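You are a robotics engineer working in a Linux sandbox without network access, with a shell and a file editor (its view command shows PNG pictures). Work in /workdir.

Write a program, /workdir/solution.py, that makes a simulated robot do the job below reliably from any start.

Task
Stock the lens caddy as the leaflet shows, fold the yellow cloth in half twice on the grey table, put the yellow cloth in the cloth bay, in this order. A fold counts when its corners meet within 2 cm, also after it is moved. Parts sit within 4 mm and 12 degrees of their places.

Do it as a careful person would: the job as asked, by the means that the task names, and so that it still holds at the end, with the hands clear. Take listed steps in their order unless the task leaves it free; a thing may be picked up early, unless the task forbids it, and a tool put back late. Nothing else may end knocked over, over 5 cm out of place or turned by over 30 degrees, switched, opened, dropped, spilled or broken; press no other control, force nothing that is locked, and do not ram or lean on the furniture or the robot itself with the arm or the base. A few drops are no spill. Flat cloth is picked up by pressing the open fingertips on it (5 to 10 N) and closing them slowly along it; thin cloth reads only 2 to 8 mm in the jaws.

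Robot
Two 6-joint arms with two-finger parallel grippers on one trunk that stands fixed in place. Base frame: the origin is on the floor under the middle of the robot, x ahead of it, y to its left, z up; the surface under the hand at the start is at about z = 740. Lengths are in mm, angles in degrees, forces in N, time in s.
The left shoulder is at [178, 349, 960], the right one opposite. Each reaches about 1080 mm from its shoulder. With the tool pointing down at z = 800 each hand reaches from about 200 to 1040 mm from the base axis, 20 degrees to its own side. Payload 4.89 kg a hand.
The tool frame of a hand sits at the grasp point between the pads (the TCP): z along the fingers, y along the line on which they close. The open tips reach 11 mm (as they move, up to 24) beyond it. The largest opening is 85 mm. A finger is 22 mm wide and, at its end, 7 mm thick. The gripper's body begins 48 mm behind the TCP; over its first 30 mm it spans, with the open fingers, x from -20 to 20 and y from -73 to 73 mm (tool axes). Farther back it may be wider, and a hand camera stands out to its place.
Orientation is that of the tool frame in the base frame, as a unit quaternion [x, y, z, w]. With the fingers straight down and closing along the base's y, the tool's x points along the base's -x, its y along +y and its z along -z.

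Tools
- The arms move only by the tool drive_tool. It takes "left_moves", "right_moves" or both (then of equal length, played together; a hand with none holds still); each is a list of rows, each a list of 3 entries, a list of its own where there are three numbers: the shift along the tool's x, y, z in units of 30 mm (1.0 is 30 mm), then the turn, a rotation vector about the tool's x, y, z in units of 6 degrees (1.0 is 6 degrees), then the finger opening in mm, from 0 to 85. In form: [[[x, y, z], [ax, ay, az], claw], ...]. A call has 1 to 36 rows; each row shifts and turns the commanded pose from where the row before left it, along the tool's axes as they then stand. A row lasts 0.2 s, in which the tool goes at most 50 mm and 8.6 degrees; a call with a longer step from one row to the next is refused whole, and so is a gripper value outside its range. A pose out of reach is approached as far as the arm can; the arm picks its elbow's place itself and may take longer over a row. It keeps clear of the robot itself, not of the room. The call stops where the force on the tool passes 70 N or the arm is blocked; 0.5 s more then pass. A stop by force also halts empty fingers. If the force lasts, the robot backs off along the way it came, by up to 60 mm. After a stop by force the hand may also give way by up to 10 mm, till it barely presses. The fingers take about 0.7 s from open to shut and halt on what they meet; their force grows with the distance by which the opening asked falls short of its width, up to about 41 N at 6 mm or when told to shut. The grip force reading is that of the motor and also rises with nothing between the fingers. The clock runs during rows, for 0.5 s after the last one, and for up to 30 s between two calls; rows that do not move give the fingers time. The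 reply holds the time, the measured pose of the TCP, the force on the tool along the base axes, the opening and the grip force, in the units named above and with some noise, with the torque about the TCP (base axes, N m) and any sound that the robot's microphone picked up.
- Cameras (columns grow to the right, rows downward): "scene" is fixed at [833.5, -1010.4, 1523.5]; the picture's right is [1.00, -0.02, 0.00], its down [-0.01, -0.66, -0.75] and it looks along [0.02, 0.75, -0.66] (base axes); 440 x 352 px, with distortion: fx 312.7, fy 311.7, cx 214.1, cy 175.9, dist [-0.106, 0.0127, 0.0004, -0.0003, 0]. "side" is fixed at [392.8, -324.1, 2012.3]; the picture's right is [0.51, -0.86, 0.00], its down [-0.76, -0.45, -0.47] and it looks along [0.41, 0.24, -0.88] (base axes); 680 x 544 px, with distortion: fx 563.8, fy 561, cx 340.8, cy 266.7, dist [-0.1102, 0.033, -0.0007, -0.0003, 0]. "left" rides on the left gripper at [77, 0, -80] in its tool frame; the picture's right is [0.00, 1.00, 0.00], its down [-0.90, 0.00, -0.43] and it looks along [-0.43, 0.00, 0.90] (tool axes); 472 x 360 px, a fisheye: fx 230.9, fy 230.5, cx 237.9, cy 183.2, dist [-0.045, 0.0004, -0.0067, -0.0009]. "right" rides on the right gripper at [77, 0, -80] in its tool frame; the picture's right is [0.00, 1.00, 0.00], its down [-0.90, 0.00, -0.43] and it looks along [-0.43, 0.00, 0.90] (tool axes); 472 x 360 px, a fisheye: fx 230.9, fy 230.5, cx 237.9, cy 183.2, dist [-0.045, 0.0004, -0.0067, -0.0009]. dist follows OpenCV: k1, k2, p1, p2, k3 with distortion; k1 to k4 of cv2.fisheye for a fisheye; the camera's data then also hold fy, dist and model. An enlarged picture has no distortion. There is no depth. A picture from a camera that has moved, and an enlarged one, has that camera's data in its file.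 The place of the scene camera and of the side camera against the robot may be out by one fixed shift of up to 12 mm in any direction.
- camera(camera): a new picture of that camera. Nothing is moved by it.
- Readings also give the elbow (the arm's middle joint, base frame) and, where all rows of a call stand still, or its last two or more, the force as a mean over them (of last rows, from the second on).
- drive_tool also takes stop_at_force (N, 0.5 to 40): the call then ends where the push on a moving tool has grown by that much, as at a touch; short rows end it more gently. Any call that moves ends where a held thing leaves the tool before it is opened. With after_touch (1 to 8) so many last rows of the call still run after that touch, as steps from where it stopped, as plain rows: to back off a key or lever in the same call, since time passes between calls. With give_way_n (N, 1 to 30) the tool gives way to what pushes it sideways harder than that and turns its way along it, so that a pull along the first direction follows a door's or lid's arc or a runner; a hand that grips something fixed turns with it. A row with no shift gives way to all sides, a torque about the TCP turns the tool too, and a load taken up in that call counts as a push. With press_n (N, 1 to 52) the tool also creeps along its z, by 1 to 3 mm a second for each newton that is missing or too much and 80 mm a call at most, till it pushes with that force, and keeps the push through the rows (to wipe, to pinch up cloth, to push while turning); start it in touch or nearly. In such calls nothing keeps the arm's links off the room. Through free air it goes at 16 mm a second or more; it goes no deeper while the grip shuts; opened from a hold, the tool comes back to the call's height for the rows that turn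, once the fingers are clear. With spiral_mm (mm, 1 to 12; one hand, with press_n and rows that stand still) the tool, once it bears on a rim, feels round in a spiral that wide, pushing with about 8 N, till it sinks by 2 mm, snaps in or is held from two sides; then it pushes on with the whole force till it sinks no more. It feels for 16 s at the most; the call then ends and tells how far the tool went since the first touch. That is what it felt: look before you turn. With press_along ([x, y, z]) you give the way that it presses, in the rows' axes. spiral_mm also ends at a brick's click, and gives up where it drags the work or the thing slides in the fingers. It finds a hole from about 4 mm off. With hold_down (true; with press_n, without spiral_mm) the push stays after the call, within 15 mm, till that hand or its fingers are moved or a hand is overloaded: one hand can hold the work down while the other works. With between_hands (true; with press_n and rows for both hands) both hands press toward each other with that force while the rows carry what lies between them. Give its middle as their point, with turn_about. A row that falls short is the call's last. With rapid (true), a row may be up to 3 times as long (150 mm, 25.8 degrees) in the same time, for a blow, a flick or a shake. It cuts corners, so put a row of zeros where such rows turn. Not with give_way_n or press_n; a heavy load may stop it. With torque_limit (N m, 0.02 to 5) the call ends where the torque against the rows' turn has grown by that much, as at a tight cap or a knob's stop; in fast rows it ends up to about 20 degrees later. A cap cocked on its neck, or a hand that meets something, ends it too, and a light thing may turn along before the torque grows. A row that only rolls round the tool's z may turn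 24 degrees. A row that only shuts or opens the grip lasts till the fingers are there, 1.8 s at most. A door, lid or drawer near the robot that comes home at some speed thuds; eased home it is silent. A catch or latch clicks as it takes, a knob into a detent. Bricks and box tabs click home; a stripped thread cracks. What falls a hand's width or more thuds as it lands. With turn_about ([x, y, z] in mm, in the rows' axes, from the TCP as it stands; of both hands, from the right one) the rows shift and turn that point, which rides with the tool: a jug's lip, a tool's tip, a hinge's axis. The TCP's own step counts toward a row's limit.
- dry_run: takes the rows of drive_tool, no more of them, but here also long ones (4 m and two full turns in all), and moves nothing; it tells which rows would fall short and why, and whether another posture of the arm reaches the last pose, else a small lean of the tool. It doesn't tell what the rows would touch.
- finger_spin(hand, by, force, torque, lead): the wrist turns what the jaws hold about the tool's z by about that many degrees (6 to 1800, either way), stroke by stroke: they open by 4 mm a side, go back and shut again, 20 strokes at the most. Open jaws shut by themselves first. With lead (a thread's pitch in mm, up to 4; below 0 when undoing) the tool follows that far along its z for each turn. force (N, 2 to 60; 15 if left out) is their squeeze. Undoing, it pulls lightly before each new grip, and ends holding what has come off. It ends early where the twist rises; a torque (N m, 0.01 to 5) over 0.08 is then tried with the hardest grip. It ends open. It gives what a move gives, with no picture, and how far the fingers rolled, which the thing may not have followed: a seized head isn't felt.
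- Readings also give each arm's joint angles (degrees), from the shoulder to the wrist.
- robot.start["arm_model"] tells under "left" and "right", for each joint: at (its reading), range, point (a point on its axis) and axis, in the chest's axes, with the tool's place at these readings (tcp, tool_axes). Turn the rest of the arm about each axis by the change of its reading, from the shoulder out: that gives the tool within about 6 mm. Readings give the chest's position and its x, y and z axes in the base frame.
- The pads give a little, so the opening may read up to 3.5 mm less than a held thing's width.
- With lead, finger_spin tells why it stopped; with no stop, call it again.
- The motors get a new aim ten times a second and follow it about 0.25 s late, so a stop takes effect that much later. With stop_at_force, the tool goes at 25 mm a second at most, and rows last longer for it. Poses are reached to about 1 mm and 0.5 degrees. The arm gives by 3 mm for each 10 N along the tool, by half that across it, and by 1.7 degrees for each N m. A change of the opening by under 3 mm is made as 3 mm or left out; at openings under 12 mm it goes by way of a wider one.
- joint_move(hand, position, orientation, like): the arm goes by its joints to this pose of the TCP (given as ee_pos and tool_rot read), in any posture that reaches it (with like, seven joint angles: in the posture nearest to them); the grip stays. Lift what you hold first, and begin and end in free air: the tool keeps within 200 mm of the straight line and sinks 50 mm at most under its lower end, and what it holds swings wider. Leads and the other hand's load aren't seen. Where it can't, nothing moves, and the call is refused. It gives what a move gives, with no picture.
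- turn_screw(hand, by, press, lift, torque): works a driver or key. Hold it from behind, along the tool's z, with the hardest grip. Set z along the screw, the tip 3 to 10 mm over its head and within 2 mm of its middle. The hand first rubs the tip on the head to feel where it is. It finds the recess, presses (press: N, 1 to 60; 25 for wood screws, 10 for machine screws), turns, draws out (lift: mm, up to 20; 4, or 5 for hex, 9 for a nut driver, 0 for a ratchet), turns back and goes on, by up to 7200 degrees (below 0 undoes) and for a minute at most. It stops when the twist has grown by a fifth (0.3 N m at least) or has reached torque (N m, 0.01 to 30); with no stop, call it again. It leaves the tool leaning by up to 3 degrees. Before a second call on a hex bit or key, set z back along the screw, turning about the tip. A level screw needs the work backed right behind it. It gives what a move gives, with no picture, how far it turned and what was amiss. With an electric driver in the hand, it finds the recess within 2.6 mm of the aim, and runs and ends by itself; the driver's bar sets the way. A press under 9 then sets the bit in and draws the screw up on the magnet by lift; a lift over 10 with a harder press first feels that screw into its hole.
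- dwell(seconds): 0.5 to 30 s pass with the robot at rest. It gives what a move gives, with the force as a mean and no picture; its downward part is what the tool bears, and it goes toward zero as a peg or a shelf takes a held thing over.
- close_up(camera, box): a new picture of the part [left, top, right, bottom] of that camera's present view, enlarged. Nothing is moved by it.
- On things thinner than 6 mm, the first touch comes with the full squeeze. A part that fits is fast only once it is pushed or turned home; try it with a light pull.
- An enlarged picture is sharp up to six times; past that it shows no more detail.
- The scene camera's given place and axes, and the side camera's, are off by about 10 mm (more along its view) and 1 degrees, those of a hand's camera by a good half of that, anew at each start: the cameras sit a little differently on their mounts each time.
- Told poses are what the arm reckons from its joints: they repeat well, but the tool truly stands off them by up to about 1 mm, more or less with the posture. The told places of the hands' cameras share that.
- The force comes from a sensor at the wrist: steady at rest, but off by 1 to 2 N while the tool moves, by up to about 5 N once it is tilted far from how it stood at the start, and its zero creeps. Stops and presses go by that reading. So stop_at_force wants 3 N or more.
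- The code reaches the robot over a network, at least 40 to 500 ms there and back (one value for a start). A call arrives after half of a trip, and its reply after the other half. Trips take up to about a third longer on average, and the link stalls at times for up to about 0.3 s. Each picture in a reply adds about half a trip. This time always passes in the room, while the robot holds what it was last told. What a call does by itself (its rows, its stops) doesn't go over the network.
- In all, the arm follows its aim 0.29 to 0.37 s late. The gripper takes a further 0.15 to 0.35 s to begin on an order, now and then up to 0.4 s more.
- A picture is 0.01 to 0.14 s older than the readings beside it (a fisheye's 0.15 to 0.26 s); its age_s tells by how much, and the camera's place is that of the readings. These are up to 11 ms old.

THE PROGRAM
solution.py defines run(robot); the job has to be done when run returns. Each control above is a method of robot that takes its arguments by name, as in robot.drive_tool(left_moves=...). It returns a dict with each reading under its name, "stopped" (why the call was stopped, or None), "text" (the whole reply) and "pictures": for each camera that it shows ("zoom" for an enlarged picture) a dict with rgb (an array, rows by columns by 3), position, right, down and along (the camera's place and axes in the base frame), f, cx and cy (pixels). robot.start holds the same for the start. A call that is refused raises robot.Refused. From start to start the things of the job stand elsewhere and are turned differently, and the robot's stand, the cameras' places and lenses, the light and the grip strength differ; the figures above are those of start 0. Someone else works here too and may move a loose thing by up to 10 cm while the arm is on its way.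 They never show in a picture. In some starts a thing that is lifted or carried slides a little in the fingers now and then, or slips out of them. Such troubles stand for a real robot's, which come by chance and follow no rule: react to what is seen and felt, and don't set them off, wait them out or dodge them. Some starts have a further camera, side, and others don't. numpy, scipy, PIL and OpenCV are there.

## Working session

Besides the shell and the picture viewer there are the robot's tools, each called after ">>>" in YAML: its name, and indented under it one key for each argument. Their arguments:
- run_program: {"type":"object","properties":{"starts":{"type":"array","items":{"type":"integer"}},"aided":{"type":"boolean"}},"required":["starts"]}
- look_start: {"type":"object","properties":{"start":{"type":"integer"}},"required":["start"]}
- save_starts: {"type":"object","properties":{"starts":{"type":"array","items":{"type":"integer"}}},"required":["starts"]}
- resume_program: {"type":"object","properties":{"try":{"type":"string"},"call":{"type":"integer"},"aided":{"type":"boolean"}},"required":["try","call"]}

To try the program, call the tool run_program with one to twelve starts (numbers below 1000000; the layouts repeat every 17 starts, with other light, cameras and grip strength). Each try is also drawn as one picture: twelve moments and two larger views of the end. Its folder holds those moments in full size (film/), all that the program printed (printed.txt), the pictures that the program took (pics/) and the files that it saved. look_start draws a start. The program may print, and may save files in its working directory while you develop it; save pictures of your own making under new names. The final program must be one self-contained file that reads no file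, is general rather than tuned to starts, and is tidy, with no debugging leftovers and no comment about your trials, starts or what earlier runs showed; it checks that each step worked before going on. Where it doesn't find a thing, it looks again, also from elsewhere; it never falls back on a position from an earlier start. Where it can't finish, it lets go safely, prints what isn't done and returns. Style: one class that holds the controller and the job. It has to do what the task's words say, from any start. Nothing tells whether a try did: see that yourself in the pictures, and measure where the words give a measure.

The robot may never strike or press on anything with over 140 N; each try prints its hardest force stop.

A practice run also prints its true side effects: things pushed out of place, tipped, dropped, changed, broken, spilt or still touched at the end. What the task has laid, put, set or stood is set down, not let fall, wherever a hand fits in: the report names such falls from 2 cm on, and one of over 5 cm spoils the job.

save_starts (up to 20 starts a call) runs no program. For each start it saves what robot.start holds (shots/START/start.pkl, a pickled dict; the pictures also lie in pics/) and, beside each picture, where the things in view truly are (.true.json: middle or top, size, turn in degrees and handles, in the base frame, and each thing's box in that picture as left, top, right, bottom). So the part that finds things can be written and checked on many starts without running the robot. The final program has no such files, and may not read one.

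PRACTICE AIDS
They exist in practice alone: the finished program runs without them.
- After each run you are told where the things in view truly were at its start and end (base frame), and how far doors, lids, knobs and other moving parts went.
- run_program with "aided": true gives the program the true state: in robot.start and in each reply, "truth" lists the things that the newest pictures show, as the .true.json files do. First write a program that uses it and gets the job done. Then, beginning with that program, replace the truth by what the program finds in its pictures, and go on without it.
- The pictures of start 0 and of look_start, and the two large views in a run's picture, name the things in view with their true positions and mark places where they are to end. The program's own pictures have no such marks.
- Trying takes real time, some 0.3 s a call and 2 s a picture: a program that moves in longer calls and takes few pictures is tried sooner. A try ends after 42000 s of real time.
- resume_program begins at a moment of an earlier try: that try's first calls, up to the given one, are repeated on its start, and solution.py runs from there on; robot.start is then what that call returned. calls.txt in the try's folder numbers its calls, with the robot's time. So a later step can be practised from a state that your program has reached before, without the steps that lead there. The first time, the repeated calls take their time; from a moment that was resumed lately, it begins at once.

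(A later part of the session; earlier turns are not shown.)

```bash
cd /workdir; sed -n 520,1010p solution.py
```

```text
        if colour == "black":
            return value < 0.47
        if colour == "dusky":
            return (value < 0.34) | self.coloured(picture, "violet")
        if colour == "brown":
            return (value < 0.85) & (saturation < 0.55)
        if colour in ("white", "steel"):
            return (saturation < 0.25) & (value > 0.25)
        return value > -1

    @staticmethod
    def plane(low, high, pitch, z):
        """A level grid of points, indexed by x and then by y."""
        x, y = np.meshgrid(np.arange(low[0], high[0], pitch), np.arange(low[1], high[1], pitch), indexing="ij")
        return np.stack([x, y, np.full(x.shape, float(z))], -1)

    def share(self, pictures, images, grid):
        """The mean of an image per picture over the pictures that show each grid point, and their count."""
        total, count = np.zeros(grid.shape[:-1]), np.zeros(grid.shape[:-1])
        for picture, image in zip(pictures, images):
            pixels = self.project(picture, grid)
            shown = self.sample(picture["open"], pixels) > 0.99
            total += shown * self.sample(image, pixels)
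            count += shown
        return total / np.maximum(count, 1), count

    def viewpoint(self, hand, point, distance, yaw, lean=0.0):
        """The pose at which the camera sees the point from that far, clear of the fingers, or None.

        With no lean the fingers point straight down. The hand leans out as far as reach and wall demand.
        """
        point = np.asarray(point, float)
        yaw = self.wrap(yaw, self.bearing(hand, point))
        out = self.outward(hand, point, yaw)
        for more in range(0, 55, 5):
            pose = np.array([0, 0, 0, yaw, lean + more * out[0], more * out[1]], float)
            pose[:3] = point - self.attitude(pose).apply(distance * SIGHT + CAMERA_PLACE)
            if self.fits(hand, pose, 10) and self.corners(pose, 85.0)[:, 2].min() > TABLE_Z + 115:
                return pose
        return None

    # ---------------------------------------------------- fitting known shapes

    def drawn(self, picture, body, points, tangents):
        """Pixels and pixel normals of a body's edge points, and the pixels per mm at each."""
        places = body[0] + body[1].apply(points)
        pixels = self.project(picture, places)
        along = self.unit(self.project(picture, places + 0.5 * body[1].apply(tangents)) - pixels)
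        normals = np.stack([along[:, 1], -along[:, 0]], -1)
        across = self.unit(np.cross(body[1].apply(tangents), places - picture["eye"]))
        scale = np.abs(np.sum((self.project(picture, places + across) - pixels) * normals, -1))
        return pixels, normals, np.maximum(scale, 0.1)

    def edge_strength(self, picture, pixels, normals, blur):
        """How clearly, from 0 to 1, the picture has an edge across each normal."""
        key = ("tensor", round(blur, 1))
        if key not in picture:
            smooth = cv2.GaussianBlur(np.log(picture["tone"] + 0.12), (0, 0), max(0.6, 0.6 * blur))
            dy, dx = np.gradient(smooth, axis=(0, 1))
            tensor = np.stack([(dx * dx).sum(-1), (dx * dy).sum(-1), (dy * dy).sum(-1)], -1)
            picture[key] = cv2.GaussianBlur(tensor, (0, 0), max(0.5, 0.5 * blur)) * (1.5 + blur) ** 2
        xx, xy, yy = np.moveaxis(self.sample(picture[key], pixels), -1, 0)
        across = xx * normals[..., 0] ** 2 + 2 * xy * normals[..., 0] * normals[..., 1] + yy * normals[..., 1] ** 2
        step = np.sqrt(np.maximum(across, 0)) - np.sqrt(np.maximum(xx + yy - across, 0))
        return np.maximum(step, 0) / (np.abs(step) + 0.12)

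    def sweep(self, picture, shape, body, shifts, pitch):
        """How well the shape fits the picture at each of these shifts from the body's place."""
        points, tangents, patches = shape(picture, body)
        _, normals, scale = self.drawn(picture, body, points, tangents)
        pixels = self.project(picture, body[0] + shifts[:, None] + body[1].apply(points))
        shown = self.sample(picture["open"], pixels) > 0.99
        strength = self.edge_strength(picture, pixels, normals, 0.5 * pitch * np.median(scale))
        score = np.where(shown, strength, 0.15).mean(1)
        right = []
        for colour, places in patches.items():
            pixels = self.project(picture, body[0] + shifts[:, None] + body[1].apply(places))
            shown = self.sample(picture["open"], pixels) > 0.99
            right.append(np.where(shown, self.sample(self.coloured(picture, colour), pixels), 0.5).mean(1))
        return score * np.mean(right, 0) ** 2 if right else score

    def search(self, picture, shape, body, span, pitch):
        """The best fit of the shape within span of the body's place, and its score."""
        shifts = self.plane((-span, -span), (span + 0.1, span + 0.1), pitch, 0).reshape(-1, 3)
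        scores = self.sweep(picture, shape, body, shifts, pitch)
        return (body[0] + shifts[scores.argmax()], body[1]), scores.max()

    def match(self, picture, shape, body, reach):
        """Pairs the shape's edge points with the nearest clear edges within reach mm of them."""
        points, tangents, _ = shape(picture, body)
        pixels, normals, scale = self.drawn(picture, body, points, tangents)
        offsets = np.linspace(-1, 1, 41) * (reach * scale[:, None] + 1.5)
        line = pixels[:, None] + offsets[..., None] * normals[:, None]
        aside = normals[:, None, ::-1] * [1, -1]
        strip = sum(self.sample(picture["tone"], line + k * aside) for k in (-1.5, 0, 1.5)) / 3
        slope = np.linalg.norm(ndimage.gaussian_filter1d(strip, 1.5, axis=1, order=1), axis=-1)
        slope /= (strip.mean((1, 2))[:, None] + 0.12) * np.diff(offsets)[:, :1]
        peak = (slope > np.roll(slope, 1, 1)) & (slope >= np.roll(slope, -1, 1))
        peak[:, [0, -1]] = False
        best = (slope * peak * np.exp(-np.linspace(-1.3, 1.3, 41) ** 2)).argmax(1)
        index = np.arange(len(points))
        shown = self.sample(picture["open"], line).min(1) > 0.99
        found = shown & peak[index, best] & (slope[index, best] > 0.03)
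        return dict(picture=picture, points=points[found], pixels=line[index, best][found],
                    normals=normals[found] / scale[found, None], shown=shown.sum())

    def solve(self, matches, body, slack, axes=Rotation.identity()):
        """Moves the body, by about slack along and about the axes, onto its matched edges.

        With twelve slacks the camera's mount is fitted too. Returns the body and how
        much of its visible outline lies on edges.
        """
        slack = np.asarray(slack, float)
        free = slack > 0
        hand = matches[0]["picture"]["hand"]

        def unpack(values):
            change = np.zeros(len(slack))
            change[free] = values * slack[free]
            swing = Rotation.from_rotvec(axes.apply(change[3:6]), degrees=True)
            return (body[0] + axes.apply(change[:3]), swing * body[1]), change[6:]

        def misses(values):
            moved, mount = unpack(values)
            out = []
            for pair in matches:
                picture = self.mounted(pair["picture"], mount) if len(mount) else pair["picture"]
                pixels = self.project(picture, moved[0] + moved[1].apply(pair["points"]).reshape(-1, 3))
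                out.append(np.sum((pixels - pair["pixels"]) * pair["normals"], -1))
            return np.concatenate(out + [0.3 * values])

        if sum(len(pair["points"]) for pair in matches) < 12:
            return body, 0.0
        rough = least_squares(misses, np.zeros(free.sum()), loss="soft_l1", f_scale=0.3)
        fine = least_squares(misses, rough.x, loss="cauchy", f_scale=0.3)
        moved, mount = unpack(fine.x)
        if len(mount):
            self.mount[hand] = mount
        pixel = np.concatenate([np.linalg.norm(pair["normals"], axis=-1) for pair in matches])
        close = np.sum(np.abs(fine.fun[:-free.sum()]) < np.maximum(0.7, pixel))
        return moved, close / sum(pair["shown"] for pair in matches)

    def align(self, picture, shape, body, slack, reaches=(2.5, 1.2), axes=Rotation.identity()):
        """Fits the shape to the picture's edges from close by."""
        quality = 0.0
        for reach in reaches:
            body, quality = self.solve([self.match(picture, shape, body, reach)], body, slack, axes)
        return body, quality

    # --------------------------------------------------------------- the table

    def survey(self, hand, views):
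        """Pictures of the table from high above, for views given as x, y and lean."""
        pictures = []
        for x, y, lean in views:
            pose = self.viewpoint(hand, [x, y, TABLE_Z], 420, 0, lean)
            if pose is not None and not self.travel(hand, pose, rest=2):
                pictures.append(self.look(hand))
                if self.held:
                    self.carried()
                    pictures[-1] = self.without(pictures[-1], [self.held])
        return pictures

    def spot_table(self, pictures):
        """The low and high corner of the table's top, or None."""
        grid = self.plane((250, -1000), (1300, 800), 4.0, TABLE_Z)
        grey = [(picture["hsv"][..., 1] < 0.13) & (picture["hsv"][..., 2] > 0.55)
                & (picture["tone"] @ [1, -1.88, 1] > 0) for picture in pictures]
        top = self.share(pictures, grey, grid)[0]
        bounds = np.zeros((2, 2))
        for axis, least in ((1, 800), (0, 380)):
            steps = ndimage.gaussian_filter1d(top.sum(1 - axis), 1.0, order=1)
            line = grid[..., axis].mean(1 - axis)
            pairs = (steps[:, None] - steps) * (line - line[:, None] > least)
            bounds[:, axis] = line[list(np.unravel_index(pairs.argmax(), pairs.shape))]
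            top *= np.abs(grid[..., 1] - (bounds[1, 1] - 300)) < 300
        return bounds if pairs.max() > 20 else None

    def find_table(self):
        """Finds the table's top from above, with both hands' cameras."""
        for _ in range(2):
            pictures = self.survey("right", [(560, -400, 0), (820, -330, 26)])
            self.park("right")
            pictures += self.survey("left", [(560, 30, 0), (560, 330, 0), (840, 330, 26), (840, 30, 26)])
            self.table = self.spot_table(pictures)
            if self.table is not None:
                return
        raise self.Unfinished("the table was not found")

    def overview(self, hand):
        """Pictures of the table from a hand's side."""
        self.park(OTHER[hand])
        self.opening[hand] = self.opening[hand] if self.held else 85.0
        (front, right), (back, left) = self.table
        lanes = left - np.array([110, 370, 630]) if hand == "left" else right + np.array([260, 520])
        near, far = [[(x, y, lean) for y in lanes] for x, lean in ((front + 110, 0), (back - 150, 10))]
        return self.survey(hand, near + far[::-1])

    def spot_leaflet(self, pictures):
        """The middle of the lower edge of the leaflet on its easel, or None."""
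        foot = np.array([[0, -EASEL_HALF, 2], [0, EASEL_HALF, 2]])
        corners = np.vstack([foot, foot[::-1] + EASEL_TOP])
        sides = np.roll(corners, -1, 0) - corners
        points = (corners + np.linspace(0.05, 0.95, 20)[:, None, None] * sides).reshape(-1, 3)
        outline = points, np.tile(self.unit(sides), (20, 1)), {}
        shifts = self.plane((-50, -50), (50, 50), 5.0, 0).reshape(-1, 3)
        best, most = None, 0.3
        for place in self.plane(self.table[0] + [50, 200], self.table[1] - [100, 150], 100.0, TABLE_Z).reshape(-1, 3):
            body = place, Rotation.identity()
            scores = np.mean([self.sweep(picture, lambda *_: outline, body, shifts, 5.0) for picture in pictures], 0)
            if scores.max() > most:
                best, most = place + shifts[scores.argmax()], scores.max()
        return best

    # --------------------------------------------------------------- the caddy

    def in_caddy(self, point):
        return self.caddy[0] + self.caddy[1].apply(point)

    def hole(self, name):
        """Where a part's foot stands when it is in its hole."""
        return self.in_caddy([*PARTS[name]["hole"][:2], CADDY_FLOOR])

    def caddy_shape(self, picture, body):
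        """The rims of the empty holes and the walls' upper edges."""
        points, tangents = [], []
        for name, part in PARTS.items():
            if name not in self.stocked:
                x, y, radius = part["hole"]
                angle = np.linspace(0, 2 * np.pi, 40, endpoint=False)
                ring = np.stack([np.cos(angle), np.sin(angle), 0 * angle], -1)
                points.append([x, y, FOAM_TOP] + radius * ring)
                tangents.append(np.cross(UP, ring))
        eye = body[1].inv().apply(picture["eye"] - body[0])
        for axis in (0, 1):
            for sign in (-1, 1):
                wall = np.zeros((int(CADDY_HALF[1 - axis] / 8), 3))
                wall[:, axis] = sign * CADDY_HALF[axis]
                wall[:, 1 - axis] = np.linspace(-0.95, 0.95, len(wall)) * CADDY_HALF[1 - axis]
                wall[:, 2] = CADDY_TOP if sign * eye[axis] < CADDY_HALF[axis] else 0.5
                points.append(wall)
                tangents.append(np.tile(np.eye(3)[1 - axis], (len(wall), 1)))
        return np.concatenate(points), np.concatenate(tangents), {}

    def spot_caddy(self, pictures):
        """The caddy's rough place from its blue bay and dark foam, or None."""
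        grid = self.plane(self.table[0] - 30, self.table[1] + 30, 5.0, TABLE_Z + 20)
        blue = [self.coloured(picture, "blue") | self.stowed & self.coloured(picture, "yellow") for picture in pictures]
        dark = [tint | (picture["hsv"][..., 2] < 0.62) for tint, picture in zip(blue, pictures)]
        blue, dark = (self.share(pictures, masks, grid)[0].astype(np.float32) for masks in (blue, dark))
        around = self.plane((-200, -200), (201, 201), 5.0, 0)
        best, most = None, 0.75
        for angle in range(0, 360, 3):
            local = self.turn(-angle).apply(around.reshape(-1, 3))[:, :2].reshape(*around.shape[:2], 2)
            outside = (np.abs(local) - CADDY_HALF).max(-1)
            bay, foam = (outside < 0) & (local[..., 1] > -15), (outside < 0) & (local[..., 1] < -15)
            rim = (outside > 4) & (outside < 20)
            score = (cv2.filter2D(blue, -1, bay / bay.sum() - 0.5 * foam / foam.sum() - 0.5 * rim / rim.sum())
                     + cv2.filter2D(dark, -1, 0.7 * (foam / foam.sum() - rim / rim.sum())))
            if score.max() > most:
                most = score.max()
                best = grid.reshape(-1, 3)[score.argmax()] * [1, 1, 0] + TABLE_Z * UP, self.turn(angle)
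        return best

    def fit_caddy(self, picture, span):
        """The caddy as a picture shows it, within span of where it was, and the fit's quality."""
        turns = [self.turn(angle) * self.caddy[1] for angle in ((-2.5, 0, 2.5) if span > 6 else (0,))]
        body, _ = max((self.search(picture, self.caddy_shape, (self.caddy[0], rotation), span, 2.0)
                       for rotation in turns), key=lambda found: found[1])
        slack = [3, 3, 0, 0, 0, 2 if span > 6 else 0.2] if self.mount[picture["hand"]].any() else [3, 3, 5, 0.5, 0.5, 2]
        return self.align(picture, self.caddy_shape, body, slack, (3.0, 1.5, 1.0))

    def foam_corners(self):
        return self.in_caddy([[x, y, FOAM_TOP] for x in (-102, 102) for y in (-168, -8)])

    def calibrate(self, hand):
        """Finds how the hand's camera sits on its mount, from views of the caddy's holes."""
        self.opening[hand] = 85.0
        matches = []
        for yaw, distance, lean, aside in CALIBRATION_VIEWS:
            middle = self.in_caddy(FOAM_MIDDLE)
            yaw += self.bearing(hand, middle)
            poses = (self.viewpoint(hand, middle + self.turn(yaw).apply([0, aside, 0]), distance + more, yaw, lean)
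                     for more in range(0, 200, 25))
            pose = next((pose for pose in poses if pose is not None), None)
            if pose is None or self.travel(hand, pose, TABLE_Z + 160, rest=2):
                continue
            picture = self.look(hand, self.foam_corners())
            body, quality = self.fit_caddy(picture, 26)
            if quality > 0.55:
                matches.append(self.match(picture, self.caddy_shape, body, 1.0))
        if len(matches) < 4:
            return False
        slack = [20, 20, 0, 0, 0, 5, 1, 1, 1, 0.12, 0.12, 0.12]
        body, quality = self.solve(matches, self.caddy, slack)
        matches = [self.match(self.mounted(pair["picture"], self.mount[hand]), self.caddy_shape, body, 1.0)
                   for pair in matches]
        body, quality = self.solve(matches, body, slack)
        if quality < 0.65:
            self.mount[hand] = np.zeros(6)
            return False
        self.caddy = body
        return True

    # ---------------------------------------------------------- seeing the parts

    @staticmethod
    def height(name):
        return max(point[0] for point in PARTS[name]["profile"])

    @staticmethod
    def tilt(body):
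        return np.degrees(np.arccos(np.clip(body[1].apply(UP)[2], -1, 1)))

    def part_shape(self, name):
        """The function that gives a part's visible edges and colour patches in a picture."""
        profile = PARTS[name]["profile"]
        heights = np.array([0.0] + [point[0] for point in profile] + [profile[-1][0]])
        radii = np.array([0.0] + [point[1] for point in profile] + [0.0])
        colours = [profile[0][2]] + [point[2] for point in profile]
        slopes = self.unit(np.stack([np.diff(radii), np.diff(heights)], -1))
        angle = np.linspace(0, 2 * np.pi, 36, endpoint=False)
        ring = np.stack([np.cos(angle), np.sin(angle), 0 * angle], -1)
        section = np.stack([np.where(radii > 0, radii, -2), heights + 1], -1)
        solid = cv2.fillPoly(np.zeros((1000, 300), np.uint8), [(10 * section).astype(np.int32)], 1)
        solid = cv2.erode(solid, np.ones((7, 7), np.uint8))

        def shape(picture, body):
            eye = body[1].inv().apply(picture["eye"] - body[0])

            def visible(points):
                rays = points[:, None] + np.arange(2, 80, 2.0)[:, None] * self.unit(eye - points)[:, None]
                cuts = np.stack([np.hypot(rays[..., 0], rays[..., 1]), rays[..., 2] + 1], -1)
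                columns, rows = np.moveaxis(np.clip(10 * cuts, 0, [299, 999]).astype(int), -1, 0)
                return ~solid[rows, columns].any(1) & (points[:, 2] > foam)

            square = np.array([np.sum((dz * ring - dr * UP) * self.unit(eye - radii[k] * ring - heights[k] * UP), -1)
                               for k, (dr, dz) in enumerate(slopes)])
            facing = square > 0
            sunk = self.caddy is not None and max(self.ground(body[0]), body[0][2]) < TABLE_Z + 2 * CADDY_FLOOR
            in_foam = sunk and self.ground(body[0]) > TABLE_Z and self.tilt(body) < 15
            foam = FOAM_TOP - CADDY_FLOOR + 1 if in_foam else -1
            points, tangents, patches = [], [], {}
            for k, (dr, dz) in enumerate(slopes):
                if k:
                    marked = colours[k] != colours[k - 1]
                    rim = (facing[k] != facing[k - 1]) | (facing[k] & marked)
                    rim &= np.arange(len(ring)) % (1 if radii[k] > 10 else 2) == 0
                    points.append(radii[k] * ring[rim] + heights[k] * UP)
                    tangents.append(np.cross(UP, ring[rim]))
                length = np.hypot(radii[k + 1] - radii[k], heights[k + 1] - heights[k])
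                steps = (np.arange(int(length / 3)) + 0.5)[:, None] * length / max(int(length / 3), 1)
                graze = (radii[k] + dr / max(dz, 1e-6) * (eye[2] - heights[k])) / np.hypot(*eye[:2])
                for sign in (-1, 1) if abs(graze) < 1 else ():
                    out = self.turn(sign * np.degrees(np.arccos(graze))).apply(self.unit(eye * [1, 1, 0]))
                    points.append((radii[k] + steps * dr) * out + (heights[k] + steps * dz) * UP)
                    tangents.append(np.tile(dr * out + dz * UP, (len(steps), 1)))
                front = ring[square[k] > max(0.25, 0.7 * square[k].max())][1::3]
                for step in steps[1:-1:2, 0] if radii[k] > 7 else ():
                    patch = (radii[k] + step * dr) * front + (heights[k] + step * dz) * UP
                    patches.setdefault(colours[k], []).extend(patch[visible(patch)])
            points, tangents = np.concatenate(points), np.concatenate(tangents)
            shown = visible(points)
            patches = {colour: np.array(patch) for colour, patch in patches.items() if len(patch) > 3}
            return points[shown], tangents[shown], patches

        return shape

    def surface(self, name, body):
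        """Points all over a part."""
        heights, radii = np.array([point[:2] for point in PARTS[name]["profile"]], float).T
        angle = np.linspace(0, 2 * np.pi, 16, endpoint=False)
        ring = np.stack([np.cos(angle), np.sin(angle), 0 * angle], -1)
        heights = np.maximum.accumulate(heights) + 1e-3 * np.arange(len(heights))
        points = [np.interp(z, heights, radii) * ring + z * UP for z in np.linspace(0, self.height(name), 13)]
        return body[0] + body[1].apply(np.concatenate(points))

    def without(self, picture, names):
        """The picture with these parts marked as hiding what lies behind them."""
        clear = picture["open"].copy()
        for name in names:
            pixels = np.clip(self.project(picture, self.surface(name, self.parts[name])), -3000, 3000)
            hull = cv2.convexHull(pixels.astype(np.int32))
            cv2.fillConvexPoly(clear, hull, 0.0)
            cv2.polylines(clear, [hull], True, 0.0, 3)
        return dict(picture, open=clear)

    def shows(self, picture, points):
        """Whether the points are in view, not far off and not behind the fingers."""
        points = np.atleast_2d(points)
        near = np.linalg.norm(points - picture["eye"], axis=-1) < 620
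        return np.mean(near & (self.sample(picture["open"], self.project(picture, points)) > 0.99)) > 0.8

    def hints(self, name, pictures, level, count):
        """The places on a level over the table at which the pictures agree on a part's telling colour."""
        grid = self.plane(self.table[0], self.table[1], 4.0, TABLE_Z + level)
        hint = self.share(pictures, [self.coloured(picture, PARTS[name]["mark"][0]) for picture in pictures], grid)[0]
        hint = ndimage.gaussian_filter(hint, 1.5) - 0.7 * ndimage.gaussian_filter(hint, 9.0)
        peaks = (hint == ndimage.maximum_filter(hint, 7)) & (hint > 0.1) & self.vacant(grid)
        on_cloth = np.linalg.norm(grid[peaks][:, None, :2] - self.heap[:, :2], axis=-1).min(1, initial=99) < 9
        return grid[peaks][np.argsort(0.3 * on_cloth - hint[peaks])[:count]]

    def vacant(self, places):
        """Which places lie left of the leaflet and aren't taken by a part that is known."""
        vacant = places[..., 1] > self.table[1][1] - PARTS_REACH
        for name, body in self.parts.items():
            middle = body[0] + body[1].apply(self.height(name) / 2 * UP)
            vacant &= np.linalg.norm(places[..., :2] - middle[:2], axis=-1) > PARTS[name]["hole"][2] + 8
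        return vacant

    def candidates(self, name, pictures, ways, levels):
        """Guesses at a part that rests in one of these ways, with scores; the best first.

        A part with a telling colour is sought where that shows on these levels, any other all over the table.
        """
        if PARTS[name]["mark"][0]:
            places, span = np.vstack([self.hints(name, pictures, level, 6 // len(levels)) for level in levels]), 16
        else:
            low = np.r_[self.table[0][0], self.table[1][1] - PARTS_REACH]
            places, span = self.plane(low + 30, self.table[1] + 29, 60.0, TABLE_Z).reshape(-1, 3), 32
        guesses = [self.resting(name, place, *way) for place in places for way in ways]
        found = self.rate(name, pictures, guesses, span, 4.0 if len(ways) > 1 else 3.2)
        return [(score, body) for score, body in found if self.vacant(self.mark(name, body))]

    @staticmethod
    def mark(name, body):
        return body[0] + body[1].apply(PARTS[name]["mark"][1] * UP)

    def rate(self, name, pictures, bodies, span, pitch):
        """Shifts each guess at a part to where the pictures together fit it best; the best first, with scores."""
        shifts = self.plane((-span, -span), (span + 0.1, span + 0.1), pitch, 0).reshape(-1, 3)
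        shape, found = self.part_shape(name), []
        for body in bodies:
            views = [picture for picture in pictures if self.shows(picture, body[0] + body[1].apply(30 * UP))]
            views = sorted(views, key=lambda picture: np.linalg.norm(picture["eye"] - body[0]))[:4]
            if views:
                scores = sum(self.sweep(picture, shape, body, shifts, pitch) for picture in views) / (len(views) + 0.4)
                found.append((scores.max(), (body[0] + shifts[scores.argmax()], body[1])))
        return sorted(found, key=lambda entry: -entry[0])

    def resting(self, name, mark, heading, tilt):
        """A part tilted towards a heading, with its mark over this place and its lowest point on the ground."""
        rotation = Rotation.from_euler("ZY", [heading, tilt], degrees=True)
        foot = mark - rotation.apply(PARTS[name]["mark"][1] * UP)
        points = self.surface(name, (foot, rotation))
        lowest = points[points[:, 2].argmin()]
        return foot + (self.ground(mark if tilt % 90 == 0 else lowest) - lowest[2]) * UP, rotation

    def spot_part(self, name, pictures):
        """A part that stands upright, or None."""
        found = self.rate(name, pictures, [(self.hole(name), Rotation.identity())], 0, 3.0)
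        found += self.candidates(name, pictures, [(0, 0)], [PARTS[name]["mark"][1]])
        found.sort(key=lambda entry: -entry[0])
        for score, body in found[:4]:
            body = body if score > 0.45 else score > 0.2 and self.inspect(name, body, 12)
            if body:
                return body
        return None

    def spot_fallen(self, name, pictures):
        """A part that lies, leans or stands on its head, or None."""
        radius, tried = PARTS[name]["hole"][2], []
        ways = [(heading, 90) for heading in range(0, 360 if PARTS[name]["mark"][0] else 180, 20)] + [(0, 0), (0, 180)]
        for score, body in self.candidates(name, pictures, ways, [radius + 3, FOAM_TOP + radius]):
            mark = self.mark(name, body)
            if len(tried) < 4 and score > 0.08 and all(np.linalg.norm(mark - other) > 50 for other in tried):
                tried.append(mark)
                found = self.inspect_fallen(name, mark)
                if found:
                    return found
        return None

    def inspect_fallen(self, name, mark):
        """Looks from three sides at a part that may lie in any way near a place."""
        pictures = []
        for turn, lean in ((0, 0), (70, 22), (-70, 22)):
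            if self.go_see(mark, 280, turn, lean):
                pictures.append(self.without(self.look(WORKER, mark + 105 * AROUND), set(self.parts) - {name}))
        ways = [(heading, 90) for heading in range(0, 360, 10)] + [(0, 0), (0, 180)]
        ways += [(heading, tilt) for tilt in (15, 32, 50, 65, 78, 102, 115, 130) for heading in range(0, 360, 20)]
        guesses = [self.resting(name, mark, *way) for way in ways]
        guesses += [(foot + lift * UP, rotation) for foot, rotation in guesses[:36] for lift in (-18, 10, 20)]
        shape, fits = self.part_shape(name), []
        for _, body in self.rate(name, pictures, guesses, 16, 4.0)[:10]:
            for reach in (5.0, 3.0, 1.5, 1.0):
                matches = [self.match(picture, shape, body, reach) for picture in pictures]
                body, quality = self.solve(matches, body, [5, 5, 5, 8, 8, 0], body[1])
            fits += [(score * quality, body) for score, _ in self.rate(name, pictures, [body], 0, 1.5)]
        score, body = max(fits, key=lambda fit: fit[0], default=(0, None))
        return body if score > 0.22 else None
```

```bash
cd /workdir; sed -n 1010,1500p solution.py
```

```text
    def ground(self, place):
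        """The height of what a thing at this place would stand on."""
        local = self.caddy[1].inv().apply(np.r_[place[:2], TABLE_Z] - self.caddy[0])
        if (np.abs(local[:2]) > CADDY_HALF).any():
            return TABLE_Z
        sunk = any(np.hypot(*(local[:2] - part["hole"][:2])) < part["hole"][2] / 2 for part in PARTS.values())
        return TABLE_Z + (CADDY_FLOOR if sunk or local[1] > BAY_MIDDLE[1] - BAY_HALF[1] else FOAM_TOP)

    def fit_part(self, name, picture, body, span):
        """An upright part as a picture shows it within span of a place, or None."""
        shape = self.part_shape(name)
        nearer = [other for other, (place, _) in self.parts.items() if other != name
                  and np.linalg.norm(place - picture["eye"]) < np.linalg.norm(body[0] - picture["eye"])]
        picture = self.without(picture, nearer)
        for reach in (span, 2):
            found, score = self.search(picture, shape, body, reach, 2.0)
            found, quality = self.align(picture, shape, found, [2, 2, 0, 0, 0, 0])
            if score > 0.22 and quality > 0.68:
                return found
        return None

    def go_see(self, point, distance, turn, lean):
        """Brings the working hand's camera to bear on a point; tells whether it could."""
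        for more in range(0, 150, 25):
            pose = self.viewpoint(WORKER, point, distance + more, self.bearing(WORKER, point) + turn, lean)
            if pose is not None:
                return not self.travel(WORKER, pose, rest=2)
        return False

    def inspect(self, name, body, span):
        """Looks closely, from one side after another, for an upright part near a place."""
        for turn in (0, 60, -60):
            if self.go_see(body[0] + 30 * UP, 250, turn, 25):
                found = self.fit_part(name, self.look(WORKER, self.around(name, body, span)), body, span)
                if found:
                    return found
        return None

    def around(self, name, body, span):
        """Points that bound a part wherever it is within span."""
        return (self.surface(name, body)[::4, None] + (span + 6) * AROUND).reshape(-1, 3)

    def find_caddy(self, pictures):
        """Finds the caddy anew, and with it the parts that it holds."""
        body = self.spot_caddy(pictures)
        if body is None:
            return False
        self.caddy = body
        return self.check_caddy() if self.mount[WORKER].any() else self.calibrate(WORKER)

    def check_caddy(self):
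        """Looks, from one side after another, for the caddy near its place; tells whether it is there."""
        return any(self.go_see(self.in_caddy(FOAM_MIDDLE), 330, turn, 0) and self.follow_caddy(self.look(WORKER), 16)
                   for turn in (0, 70, -70))

    def follow_caddy(self, picture, span):
        """Brings the caddy's place up to date from a picture; tells whether the picture showed it."""
        if self.held:
            self.carried()
        body, quality = self.fit_caddy(self.without(picture, self.parts), span)
        if quality < 0.55:
            return False
        self.caddy = body
        self.parts.update({name: (self.hole(name), Rotation.identity()) for name in self.stocked})
        return True

    def find_things(self):
        """Finds the caddy, the cloth and every loose part anew."""
        self.parts = {}
        for _ in range(3):
            pictures = self.overview(WORKER)
            if self.find_caddy(pictures):
                break
        else:
            raise self.Unfinished("the caddy was not found")
        pictures = [self.mounted(picture, self.mount[WORKER]) for picture in pictures]
        table = self.spot_table(pictures)
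        if table is not None and np.abs(table - self.table)[:, 0].max() < 30:
            self.table[:, 0] = table[:, 0]
        self.heap = self.spot_cloth(pictures)
        for spot in (self.spot_part, self.spot_fallen):
            for name in sorted(PARTS, key=lambda name: PARTS[name]["mark"][0] is None):
                body = name not in self.parts and spot(name, pictures)
                if body:
                    self.parts[name] = body

    # ------------------------------------------------------- stocking the caddy

    def obstacles(self, name):
        """Points on the caddy and on every part but this one."""
        top = self.plane(-CADDY_HALF, CADDY_HALF + 1, 7.0, CADDY_TOP).reshape(-1, 3)
        wall = (CADDY_HALF - np.abs(top[:, :2])).min(1) < 5
        foam = top[top[:, 1] < BAY_MIDDLE[1] - BAY_HALF[1]] - (CADDY_TOP - FOAM_TOP) * UP
        parts = [self.surface(other, body) for other, body in self.parts.items() if other != name]
        return np.vstack([self.in_caddy(top[wall]), self.in_caddy(foam), self.heap, *parts])

    def pads_at(self, place, width, yaw, pitch):
        """The pose that has the ends of the pads on both sides of a place, this wide apart."""
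        pose = np.array([0, 0, 0, yaw, pitch, 0], float)
        pose[:3] = place - self.attitude(pose).apply((self.tip_length(width) - 10) * UP)
        return pose

    def grasp(self, name, foot, yaw, pitch):
        """The pose that has an upright part at this place between the pads."""
        (height, width), lean = PARTS[name]["hold"], np.radians(abs(pitch))
        return self.pads_at(foot + (height + 10 * np.cos(lean) + 11 * np.sin(lean)) * UP, width, yaw, pitch)

    def room(self, pose, opening, points):
        """The room round the working hand on its way down to a pose, up to 12 mm; below zero it can't go there."""
        way = [self.raised(pose, by) for by in (0, 15, 35, 60, 125)]
        if self.corners(pose, opening)[:, 2].min() < TABLE_Z + 1:
            return -1.0
        if not all(self.fits(WORKER, passed, 0, opening) for passed in way):
            return -1.0
        return min(12.0, *(self.gap(passed, opening, points) for passed in way[:4]))

    def roomiest(self, name, pose_at, opening):
        """Of the poses that a function gives for each yaw, the one with the most room, and that room."""
        place = pose_at(0)[:3]
        points = self.obstacles(name)
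        points = points[np.linalg.norm(points[:, :2] - place[:2], axis=1) < 260]
        poses = {turn: pose_at(self.bearing(WORKER, place) + turn) for turn in range(-140, 141, 10)}
        rooms = {turn: self.room(pose, opening, points) - abs(turn - self.slant) / 100 for turn, pose in poses.items()}
        turn = max(rooms, key=rooms.get)
        return rooms[turn], poses[turn]

    def plan(self, name):
        """The pose and opening with which to pick a part so that it can also be set into its hole."""
        width, foot, plans = PARTS[name]["hold"][1], self.parts[name][0], []
        for pitch in (0, 10, -10, 20, -20, 30, 40):
            put = self.roomiest(name, lambda yaw: self.grasp(name, self.hole(name), yaw, pitch), width + RELEASE)[0]
            for spare in (18, 9):
                room, pose = self.roomiest(name, lambda yaw: self.grasp(name, foot, yaw, pitch), width + spare)
                if room > -0.9:
                    plans.append((min(room, put + 2, spare / 2) - abs(pitch) / 10, pose, width + spare))
            if plans and max(plan[0] for plan in plans) > 5:
                break
        return max(plans, key=lambda plan: plan[0])[1:] if plans else None

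    def unmoved(self, picture):
        """Whether the loose parts in this picture still are where they were seen."""
        for name, body in self.parts.items():
            clear = self.without(picture, set(self.parts) - {name})
            if name not in self.stocked and self.shows(clear, self.surface(name, body)):
                if self.search(picture, self.part_shape(name), body, 8, 2.0)[1] < 0.2:
                    return False
        return True

    def pick(self, name):
        """Takes an upright part up; tells whether it is in the hand."""
        found = self.inspect(name, self.parts[name], 14)
        if found is None or not self.unmoved(self.look(WORKER)):
            return False
        self.parts[name] = found
        plan = self.plan(name)
        if plan is None:
            return False
        pose, self.opening[WORKER] = plan
        height = PARTS[name]["hold"][0]
        if self.travel(WORKER, self.raised(pose, CARRY - height), pose[2] + CARRY, rest=2):
            return False
        for rise in (self.height(name) + 8 - height, 0):
            found = self.fit_part(name, self.look(WORKER, self.around(name, self.parts[name], 8)), self.parts[name], 8)
            if found is not None:
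                self.parts[name] = found
                pose = self.grasp(name, found[0], *pose[3:5])
            if found is None or self.lower(self.raised(pose, rise)) > 2:
                self.go(WORKER, self.raised(pose, CARRY))
                return False
        return self.take(name)

    def lower(self, pose, step=5.0):
        """Brings the working hand over a pose and down to it till it touches; returns the height left."""
        over = np.r_[pose[:2], self.pose(WORKER)[2], pose[3:]]
        self.go(WORKER, over, pose, step=step, rest=2, stop_at_force=6)
        return self.pose(WORKER)[2] - pose[2]

    def take(self, name):
        """Shuts the fingers on a part and lifts it; tells whether it came along."""
        self.jaws({WORKER: PARTS[name]["hold"][1] - SQUEEZE}, 5)
        here, (foot, rotation) = self.pose(WORKER), self.parts[name]
        back = self.attitude(here).inv()
        axis = self.unit(back.apply(rotation.apply(UP)) * [1, 0, 1])
        swing = Rotation.from_euler("y", np.arctan2(axis[0], axis[2]))
        self.held, self.in_hand = name, (back.apply(foot - here[:3]) * [1, 0, 1], swing)
        if self.holds():
            self.go(WORKER, self.raised(here, 10), step=5.0)
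        if self.holds():
            self.go(WORKER, self.raised(here, TABLE_Z + CARRY - min(foot[2], here[2])), step=25.0, rest=2)
        return self.holds()

    def holds(self):
        """Whether the jaws still stand on the part. If they don't, the hand is opened and drawn up."""
        if self.held and "left the tool" in (self.now["stopped"] or ""):
            self.jaws({WORKER: self.opening[WORKER]}, 4)
        if self.held and not self.opening[WORKER] + 1.0 < self.width(WORKER) < PARTS[self.held]["hold"][1] + 7:
            self.let_go()
        return self.held is not None

    def let_go(self):
        """Opens the fingers a little and draws them straight up."""
        self.jaws({WORKER: max(PARTS[self.held]["hold"][1], self.width(WORKER)) + RELEASE}, 4)
        self.held = None
        here = self.pose(WORKER)
        self.go(WORKER, self.raised(here, max(0.0, TABLE_Z + 165 - here[2])), step=25.0, rest=2)

    def borne(self, pose):
        """The held part as it stands in the room with the hand at a pose."""
        rotation = self.attitude(pose)
        return pose[:3] + rotation.apply(self.in_hand[0]), rotation * self.in_hand[1]

    def carried(self):
        """Brings the held part's place up to date and returns it."""
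        self.parts[self.held] = self.borne(self.pose(WORKER))
        return self.parts[self.held]

    def fit_held(self, picture):
        """Sees how far the part has slid in the fingers."""
        name = self.held
        pose, outline = self.pose(WORKER), self.part_shape(name)
        rotation = self.attitude(pose)
        foot, upright = self.carried()
        squash = max(0.0, 1 - (self.width(WORKER) + 1.2) / PARTS[name]["hold"][1])
        across = upright.inv().apply(rotation.apply([0, 1, 0]))

        def shape(picture, body):
            points, tangents, _ = outline(picture, body)
            points = points - squash * np.outer(points @ across, across)
            telling = np.abs(tangents @ across) > 0.6
            telling |= np.arange(len(points)) % 4 == 0
            return points[telling], tangents[telling], {}

        slides = self.plane((-8, -8), (8.1, 18), 1.0, 0)[..., [0, 2, 1]]
        scores = self.sweep(picture, shape, (foot, upright), rotation.apply(slides.reshape(-1, 3)), 1.0)
        scores = scores.reshape(slides.shape[:2])
        peaks, fits = scores == ndimage.maximum_filter(scores, 4), []
        for slide in rotation.apply(slides[peaks][np.argsort(-scores[peaks])[:4]]):
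            body = foot + slide, upright
            body, quality = self.align(picture, shape, body, [0.5, 0, 0.5, 0, 0, 0], (1.0,), rotation)
            score = self.sweep(picture, shape, body, np.zeros((1, 3)), 0.5)[0] + quality / 3
            fits.append((score - np.abs(upright.inv().apply(slide)) @ [0.035, 0.035, 0.003], body[0]))
        score, place = max(fits, key=lambda fit: fit[0])
        if score > 0.45:
            self.in_hand = rotation.inv().apply(place - pose[:3]), self.in_hand[1]
            self.carried()

    def placing(self, foot, yaw, tilt=0.0):
        """The pose at this yaw that has the held part's foot at a place, upright or at a tilt."""
        axis = self.in_hand[1].apply(UP)
        upright = np.degrees(np.arctan2(-axis[0], -axis[2]))
        pose = np.array([0, 0, 0, yaw, upright - np.sign(upright) * tilt, 0])
        pose[:3] = foot - self.attitude(pose).apply(self.in_hand[0])
        return pose

    def insert(self):
        """Sets the held part into its hole; tells whether it went home."""
        name = self.held
        opening = PARTS[name]["hold"][1] + RELEASE
        for _ in range(2):
            room, pose = self.roomiest(name, lambda yaw: self.placing(self.hole(name), yaw), opening)
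            pose = self.raised(pose, CARRY)
            if room < -0.9 or self.travel(WORKER, pose, pose[2], step=30.0, rest=2) or not self.holds():
                return False
            picture = self.look(WORKER)
            self.fit_held(picture)
            if self.follow_caddy(picture, 12):
                break
            self.find_things()
        else:
            return False
        for rise in (FOAM_TOP + 8, FOAM_TOP + 2):
            if self.lower(self.placing(self.hole(name) + rise * UP, pose[3])) > 2:
                self.go(WORKER, self.raised(self.pose(WORKER), 6), rest=2)
            if not self.holds():
                return False
            view = [self.around(name, self.carried(), 8), self.around(name, (self.hole(name), self.caddy[1]), 30)]
            picture = self.look(WORKER, np.vstack(view))
            self.fit_held(picture)
            if not self.follow_caddy(picture, 4) and not self.follow_caddy(self.look(WORKER), 8):
                return False
        home = self.placing(self.hole(name), pose[3])
        self.settle(WORKER, self.raised(home, FOAM_TOP))
        left = self.lower(self.raised(home, -4), 2.0) - 4
        if left > SUNK and self.holds():
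            down = self.attitude(home).inv().apply(-UP).tolist()
            self.drive({WORKER: self.still(WORKER, 4)}, press_n=9, spiral_mm=4, press_along=down)
        return self.holds() and self.pose(WORKER)[2] < home[2] + SUNK

    def alone(self, name, picture):
        """The picture with the other parts that could stand before this one marked as hiding it."""
        tall = {other for other in self.parts if self.height(other) > self.height(name) - 25}
        return self.without(picture, tall - {name})

    def in_hole(self, name, picture):
        """Whether a picture shows a part standing at its hole."""
        home = self.hole(name), Rotation.identity()
        score = self.search(self.alone(name, picture), self.part_shape(name), home, 6, 2.0)[1]
        return score > 0.3

    def seated(self, name, picture):
        """Whether a picture shows a part sitting upright at the bottom of its hole."""
        shape, home = self.part_shape(name), (self.hole(name), Rotation.identity())
        self.parts[name] = home
        clear = self.alone(name, picture)
        body, quality = self.align(clear, shape, home, [1, 1, 2, 1, 1, 0])
        score = self.sweep(clear, shape, body, np.zeros((1, 3)), 1.5)[0]
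        top = self.height(name) * UP
        miss = body[0] + body[1].apply(top) - home[0] - top
        return quality > 0.72 and score > 0.25 and np.hypot(*miss[:2]) < 5.5 and miss[2] < 8 and self.tilt(body) < 8

    def check_seat(self, name):
        """Looks, from one side after another, whether a part sits in its hole, and keeps the count."""
        home = self.hole(name), self.caddy[1]
        self.stocked.discard(name)
        for turn in (0, 90, -90):
            if (self.go_see(home[0] + 40 * UP, 240, turn, 15)
                    and self.seated(name, self.look(WORKER, self.around(name, home, 15)))):
                self.stocked.add(name)
                return True
        return False

    def free_places(self, name, wanted):
        """Places on the table, those first that are near the hand and have the wanted room round them."""
        low = [self.table[0][0] + 70, self.table[1][1] - 680]
        places = self.plane(low, self.table[1] - 70, 20.0, TABLE_Z).reshape(-1, 3)
        free = np.linalg.norm(places[:, None, :2] - self.obstacles(name)[::3, :2], axis=-1).min(1)
        free *= [self.ground(place) == TABLE_Z for place in places]
        far = np.linalg.norm(places - self.pose(WORKER)[:3], axis=1)
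        return places[np.argsort(far / 20 - np.minimum(free, wanted))]

    def set_down(self):
        """Stands the held part on the table, or, if it can't be turned so far, lays it so that it can next time."""
        name, here = self.held, self.pose(WORKER)
        self.go(WORKER, self.raised(here, max(0.0, TRAVEL_Z - here[2])), step=25.0, rest=2)
        if not self.holds():
            return
        self.fit_held(self.look(WORKER))
        tilt, radius = (0, 0) if abs(self.placing(here[:3], 0)[4]) < 72 else (90, PARTS[name]["hole"][2] - 1)
        places, points, plans = self.free_places(name, 85 + tilt / 3), self.obstacles(name), []
        for place, turn in product(places[:90:3], (0, 35, -35, 70, -70, 105, -105, 140, -140)):
            pose = self.placing(place + radius * UP, self.bearing(WORKER, place) + turn, tilt)
            ease = self.room(pose, PARTS[name]["hold"][1] + RELEASE, points)
            if tilt:
                ease = min(ease, self.plan_fallen(name, self.borne(pose))[0] + 5) if ease > 3 else ease - 30
            plans.append((ease, pose))
            if ease > 8:
                break
        pose = max(plans, key=lambda plan: plan[0])[1]
        self.travel(WORKER, self.raised(pose, CARRY), step=25.0, rest=2)
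        if self.holds():
            self.fit_held(self.look(WORKER))
            pose = self.placing(self.carried()[0] * [1, 1, 0] + (TABLE_Z + radius) * UP, pose[3], tilt)
            self.lower(self.raised(pose, 12))
            self.lower(self.raised(pose, -12), 2.0)
        if self.holds():
            self.let_go()

    def plan_fallen(self, name, body):
        """The ease, room, pose and opening of the best grip on a fallen part: one that can turn it upright."""
        height, width = PARTS[name]["hold"]
        axis, points, plans = body[1].apply(UP), self.obstacles(name), [(-np.inf, -1.0, None, None)]
        floor = max(TABLE_Z, self.surface(name, body)[:, 2].min()) + 2.5
        for yaw in self.wrap(self.heading(axis) + np.arange(0, 360, 30), self.bearing(WORKER, body[0])):
            ahead, aside, up = self.turn(-yaw).apply(axis)
            swing = np.degrees(np.arctan2(ahead, up))
            swing -= 90 * np.sign(swing) * (abs(swing) > 125)
            for pitch, along, spare in product(range(-60, 61, 10), (8, 0, 16), (22, 12)) if abs(aside) < 0.1 else ():
                awkward = max(abs(pitch), abs(pitch + swing)) if -66 < pitch + swing < 52 else 150 + abs(pitch)
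                pose = self.pads_at(body[0] + (height + along) * axis, width, yaw, pitch)
                pose = self.raised(pose, max(0.0, floor - self.corners(pose, width)[:32, 2].min()))
                room = self.room(pose, width + spare, points)
                ease = min(room, spare / 2) - 10 * (room < 1) - awkward / 10 - abs(along - 8) / 8
                plans += [(ease, room, pose, width + spare)] if room >= 0 else []
        return max(plans, key=lambda plan: plan[0])

    def clearance(self, points, others):
        """How far these points lie from the others and from the caddy, and well within the table's edges."""
        walls = np.abs(self.caddy[1].inv().apply(points - self.caddy[0])[:, :2]) - CADDY_HALF
        edges = np.min([points[:, :2] - self.table[0], self.table[1] - points[:, :2]]) - 35
        return min(walls.max(1).min(), edges, np.linalg.norm(points[:, None] - others, axis=-1).min())

    def plan_nudge(self, name):
        """The first and last pose of a push with the shut fingertips after which a part can be gripped, or None."""
        foot, rotation = self.parts[name]
        surface, points, pushes = self.surface(name, (foot, rotation)), self.obstacles(name), {}
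        middle, least = np.r_[surface.mean(0)[:2], TABLE_Z + 4], min(self.clearance(surface, points), 15) - 8
        for angle, aside, turn in product(range(0, 360, 30), (0, 11, -11), (90, -90)):
            way = self.turn(self.heading(rotation.apply(UP)) + angle).apply(AROUND[0])
            track = middle + aside * np.cross(UP, way) + np.arange(-80, 0, 2)[:, None] * way
            start = track[np.argmax(np.linalg.norm(track[:, None, :2] - surface[:, :2], axis=-1).min(1) < 19) - 1]
            pose = self.tips_at(start, self.wrap(self.heading(way) + turn, self.bearing(WORKER, start)))
            for length in range(0, 260, 20):
                end, shift = pose + np.r_[length * way, 0, 0, 0], max(0, length - 10) * way
                if self.clearance(surface[::3] + shift, points) < least or self.room(end, 0.0, points) < 1:
                    break
                if length % 40 == 20 and length > 40 and (angle, length) not in pushes:
                    pushes[angle, length] = self.plan_fallen(name, (foot + shift, rotation))[0] - length / 40, pose, end
        return max(pushes.values(), key=lambda push: push[0])[1:] if pushes and self.ground(middle) == TABLE_Z else None

    def nudge(self, name):
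        """Pushes a part that lies too close to other things away from them; tells whether the fingers get at it."""
        way = self.plan_nudge(name)
        if way is None:
            return False
        self.opening[WORKER] = 0.0
        if not self.travel(WORKER, self.raised(way[0], CARRY)) and self.lower(way[0]) < 4:
            self.go(WORKER, way[1], step=4.0, stop_at_force=6)
        self.go(WORKER, self.raised(self.pose(WORKER), CARRY), step=25.0)
        return True

    def take_fallen(self, name):
        """Takes a fallen part up, or first makes room for that."""
        _, room, pose, opening = self.plan_fallen(name, self.parts[name])
        if room < 1 and self.nudge(name) or pose is None:
            return
        self.opening[WORKER] = opening
        if self.travel(WORKER, self.raised(pose, CARRY)) or self.lower(pose) > 4:
            self.go(WORKER, self.raised(pose, CARRY))
        else:
            self.take(name)

    def stock(self, name):
        """Puts one part into its hole; tells whether it sits there."""
        for attempt in range(10):
            self.slant = self.chance.uniform(-60, 60) * (attempt > 1)
            if attempt or name not in self.parts:
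                self.opening[WORKER] = 85.0
                self.find_things()
            if name not in self.parts:
                if attempt > 1:
                    return False
            elif np.linalg.norm(self.parts[name][0] - self.hole(name)) < 6 and self.check_seat(name):
                return True
            elif self.tilt(self.parts[name]) > 8:
                self.take_fallen(name)
            elif self.pick(name) and self.insert():
                self.let_go()
                if self.check_seat(name):
                    return True
            if self.holds():
                self.set_down()
        return False

    # -------------------------------------------------------- both arms at once

    def limbs(self, hand, pose):
        """Balls, as x, y, z and radius, that fill a hand and its arm at a pose."""
        rotation = self.attitude(pose)
        along = rotation.apply(UP)
        wrist = pose[:3] - WRIST_BACK * along
        aside = self.turn(self.bearing(hand, wrist)).apply([0.0, 1.0, 0.0])
        link = wrist - WRIST_AHEAD * self.unit(np.cross(along, aside))
        forearm = link + SIDE[hand] * WRIST_ASIDE * aside
        back = self.shoulder[hand] - forearm
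        rise = self.unit(np.cross(aside, back)) * np.sqrt(max(0.0, ARM_SPAN ** 2 - back @ back))
        elbow, inboard = forearm + 0.47 * back + 0.5 * rise, -SIDE[hand] * WRIST_ASIDE * aside
        balls = [np.c_[pose[:3] + rotation.apply(HAND_BALLS[:, :3]), HAND_BALLS[:, 3]]]
        for start, end, radius in ((wrist + 60 * along, wrist - 15 * along, 58), (link, forearm, 58),
                                   (forearm, elbow, 52), (elbow, elbow + inboard, 66),
                                   (elbow + inboard, self.shoulder[hand] + inboard, 60)):
            balls.append(np.c_[np.linspace(start, end, 7), np.full(7, radius)])
        return np.vstack(balls)

    @staticmethod
    def apart(some, others):
        """The least distance between two sets of balls."""
        distances = np.linalg.norm(some[:, None, :3] - others[:, :3], axis=-1)
        return (distances - some[:, None, 3] - others[:, 3]).min(initial=1000.0)

    def tips_at(self, place, yaw, pitch=0.0, roll=0.0):
        """The pose that has the shut fingers' tips at a place."""
        pose = np.array([0, 0, 0, yaw, pitch, roll], float)
        pose[:3] = place - self.attitude(pose).apply(self.tip_length(0) * UP)
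        return pose

    def tips(self, hand):
        pose = self.pose(hand)
        return pose[:3] + self.attitude(pose).apply(self.tip_length(0) * UP)

    def allowed(self, hand, options, rises):
        """Of the options, each a cost and a pose, those that clear the room at these rises; the cheapest first."""
        for cost, pose in sorted(options, key=lambda option: option[0]):
            if all(self.fits(hand, self.raised(pose, rise), 5, PINCH) for rise in rises):
                balls = self.limbs(hand, pose)
                over = balls[2:][balls[2:, 0] + balls[2:, 3] > self.table[0][0]]
                if self.apart(balls, self.clutter) > 2 and (over[:, 2] - over[:, 3] > TABLE_Z).all():
                    yield cost, pose, balls

    def easiest(self, options, rises=(0,), gap=ARM_GAP):
        """The least cost at which each hand takes one of its options clear of the other, and the poses."""
```

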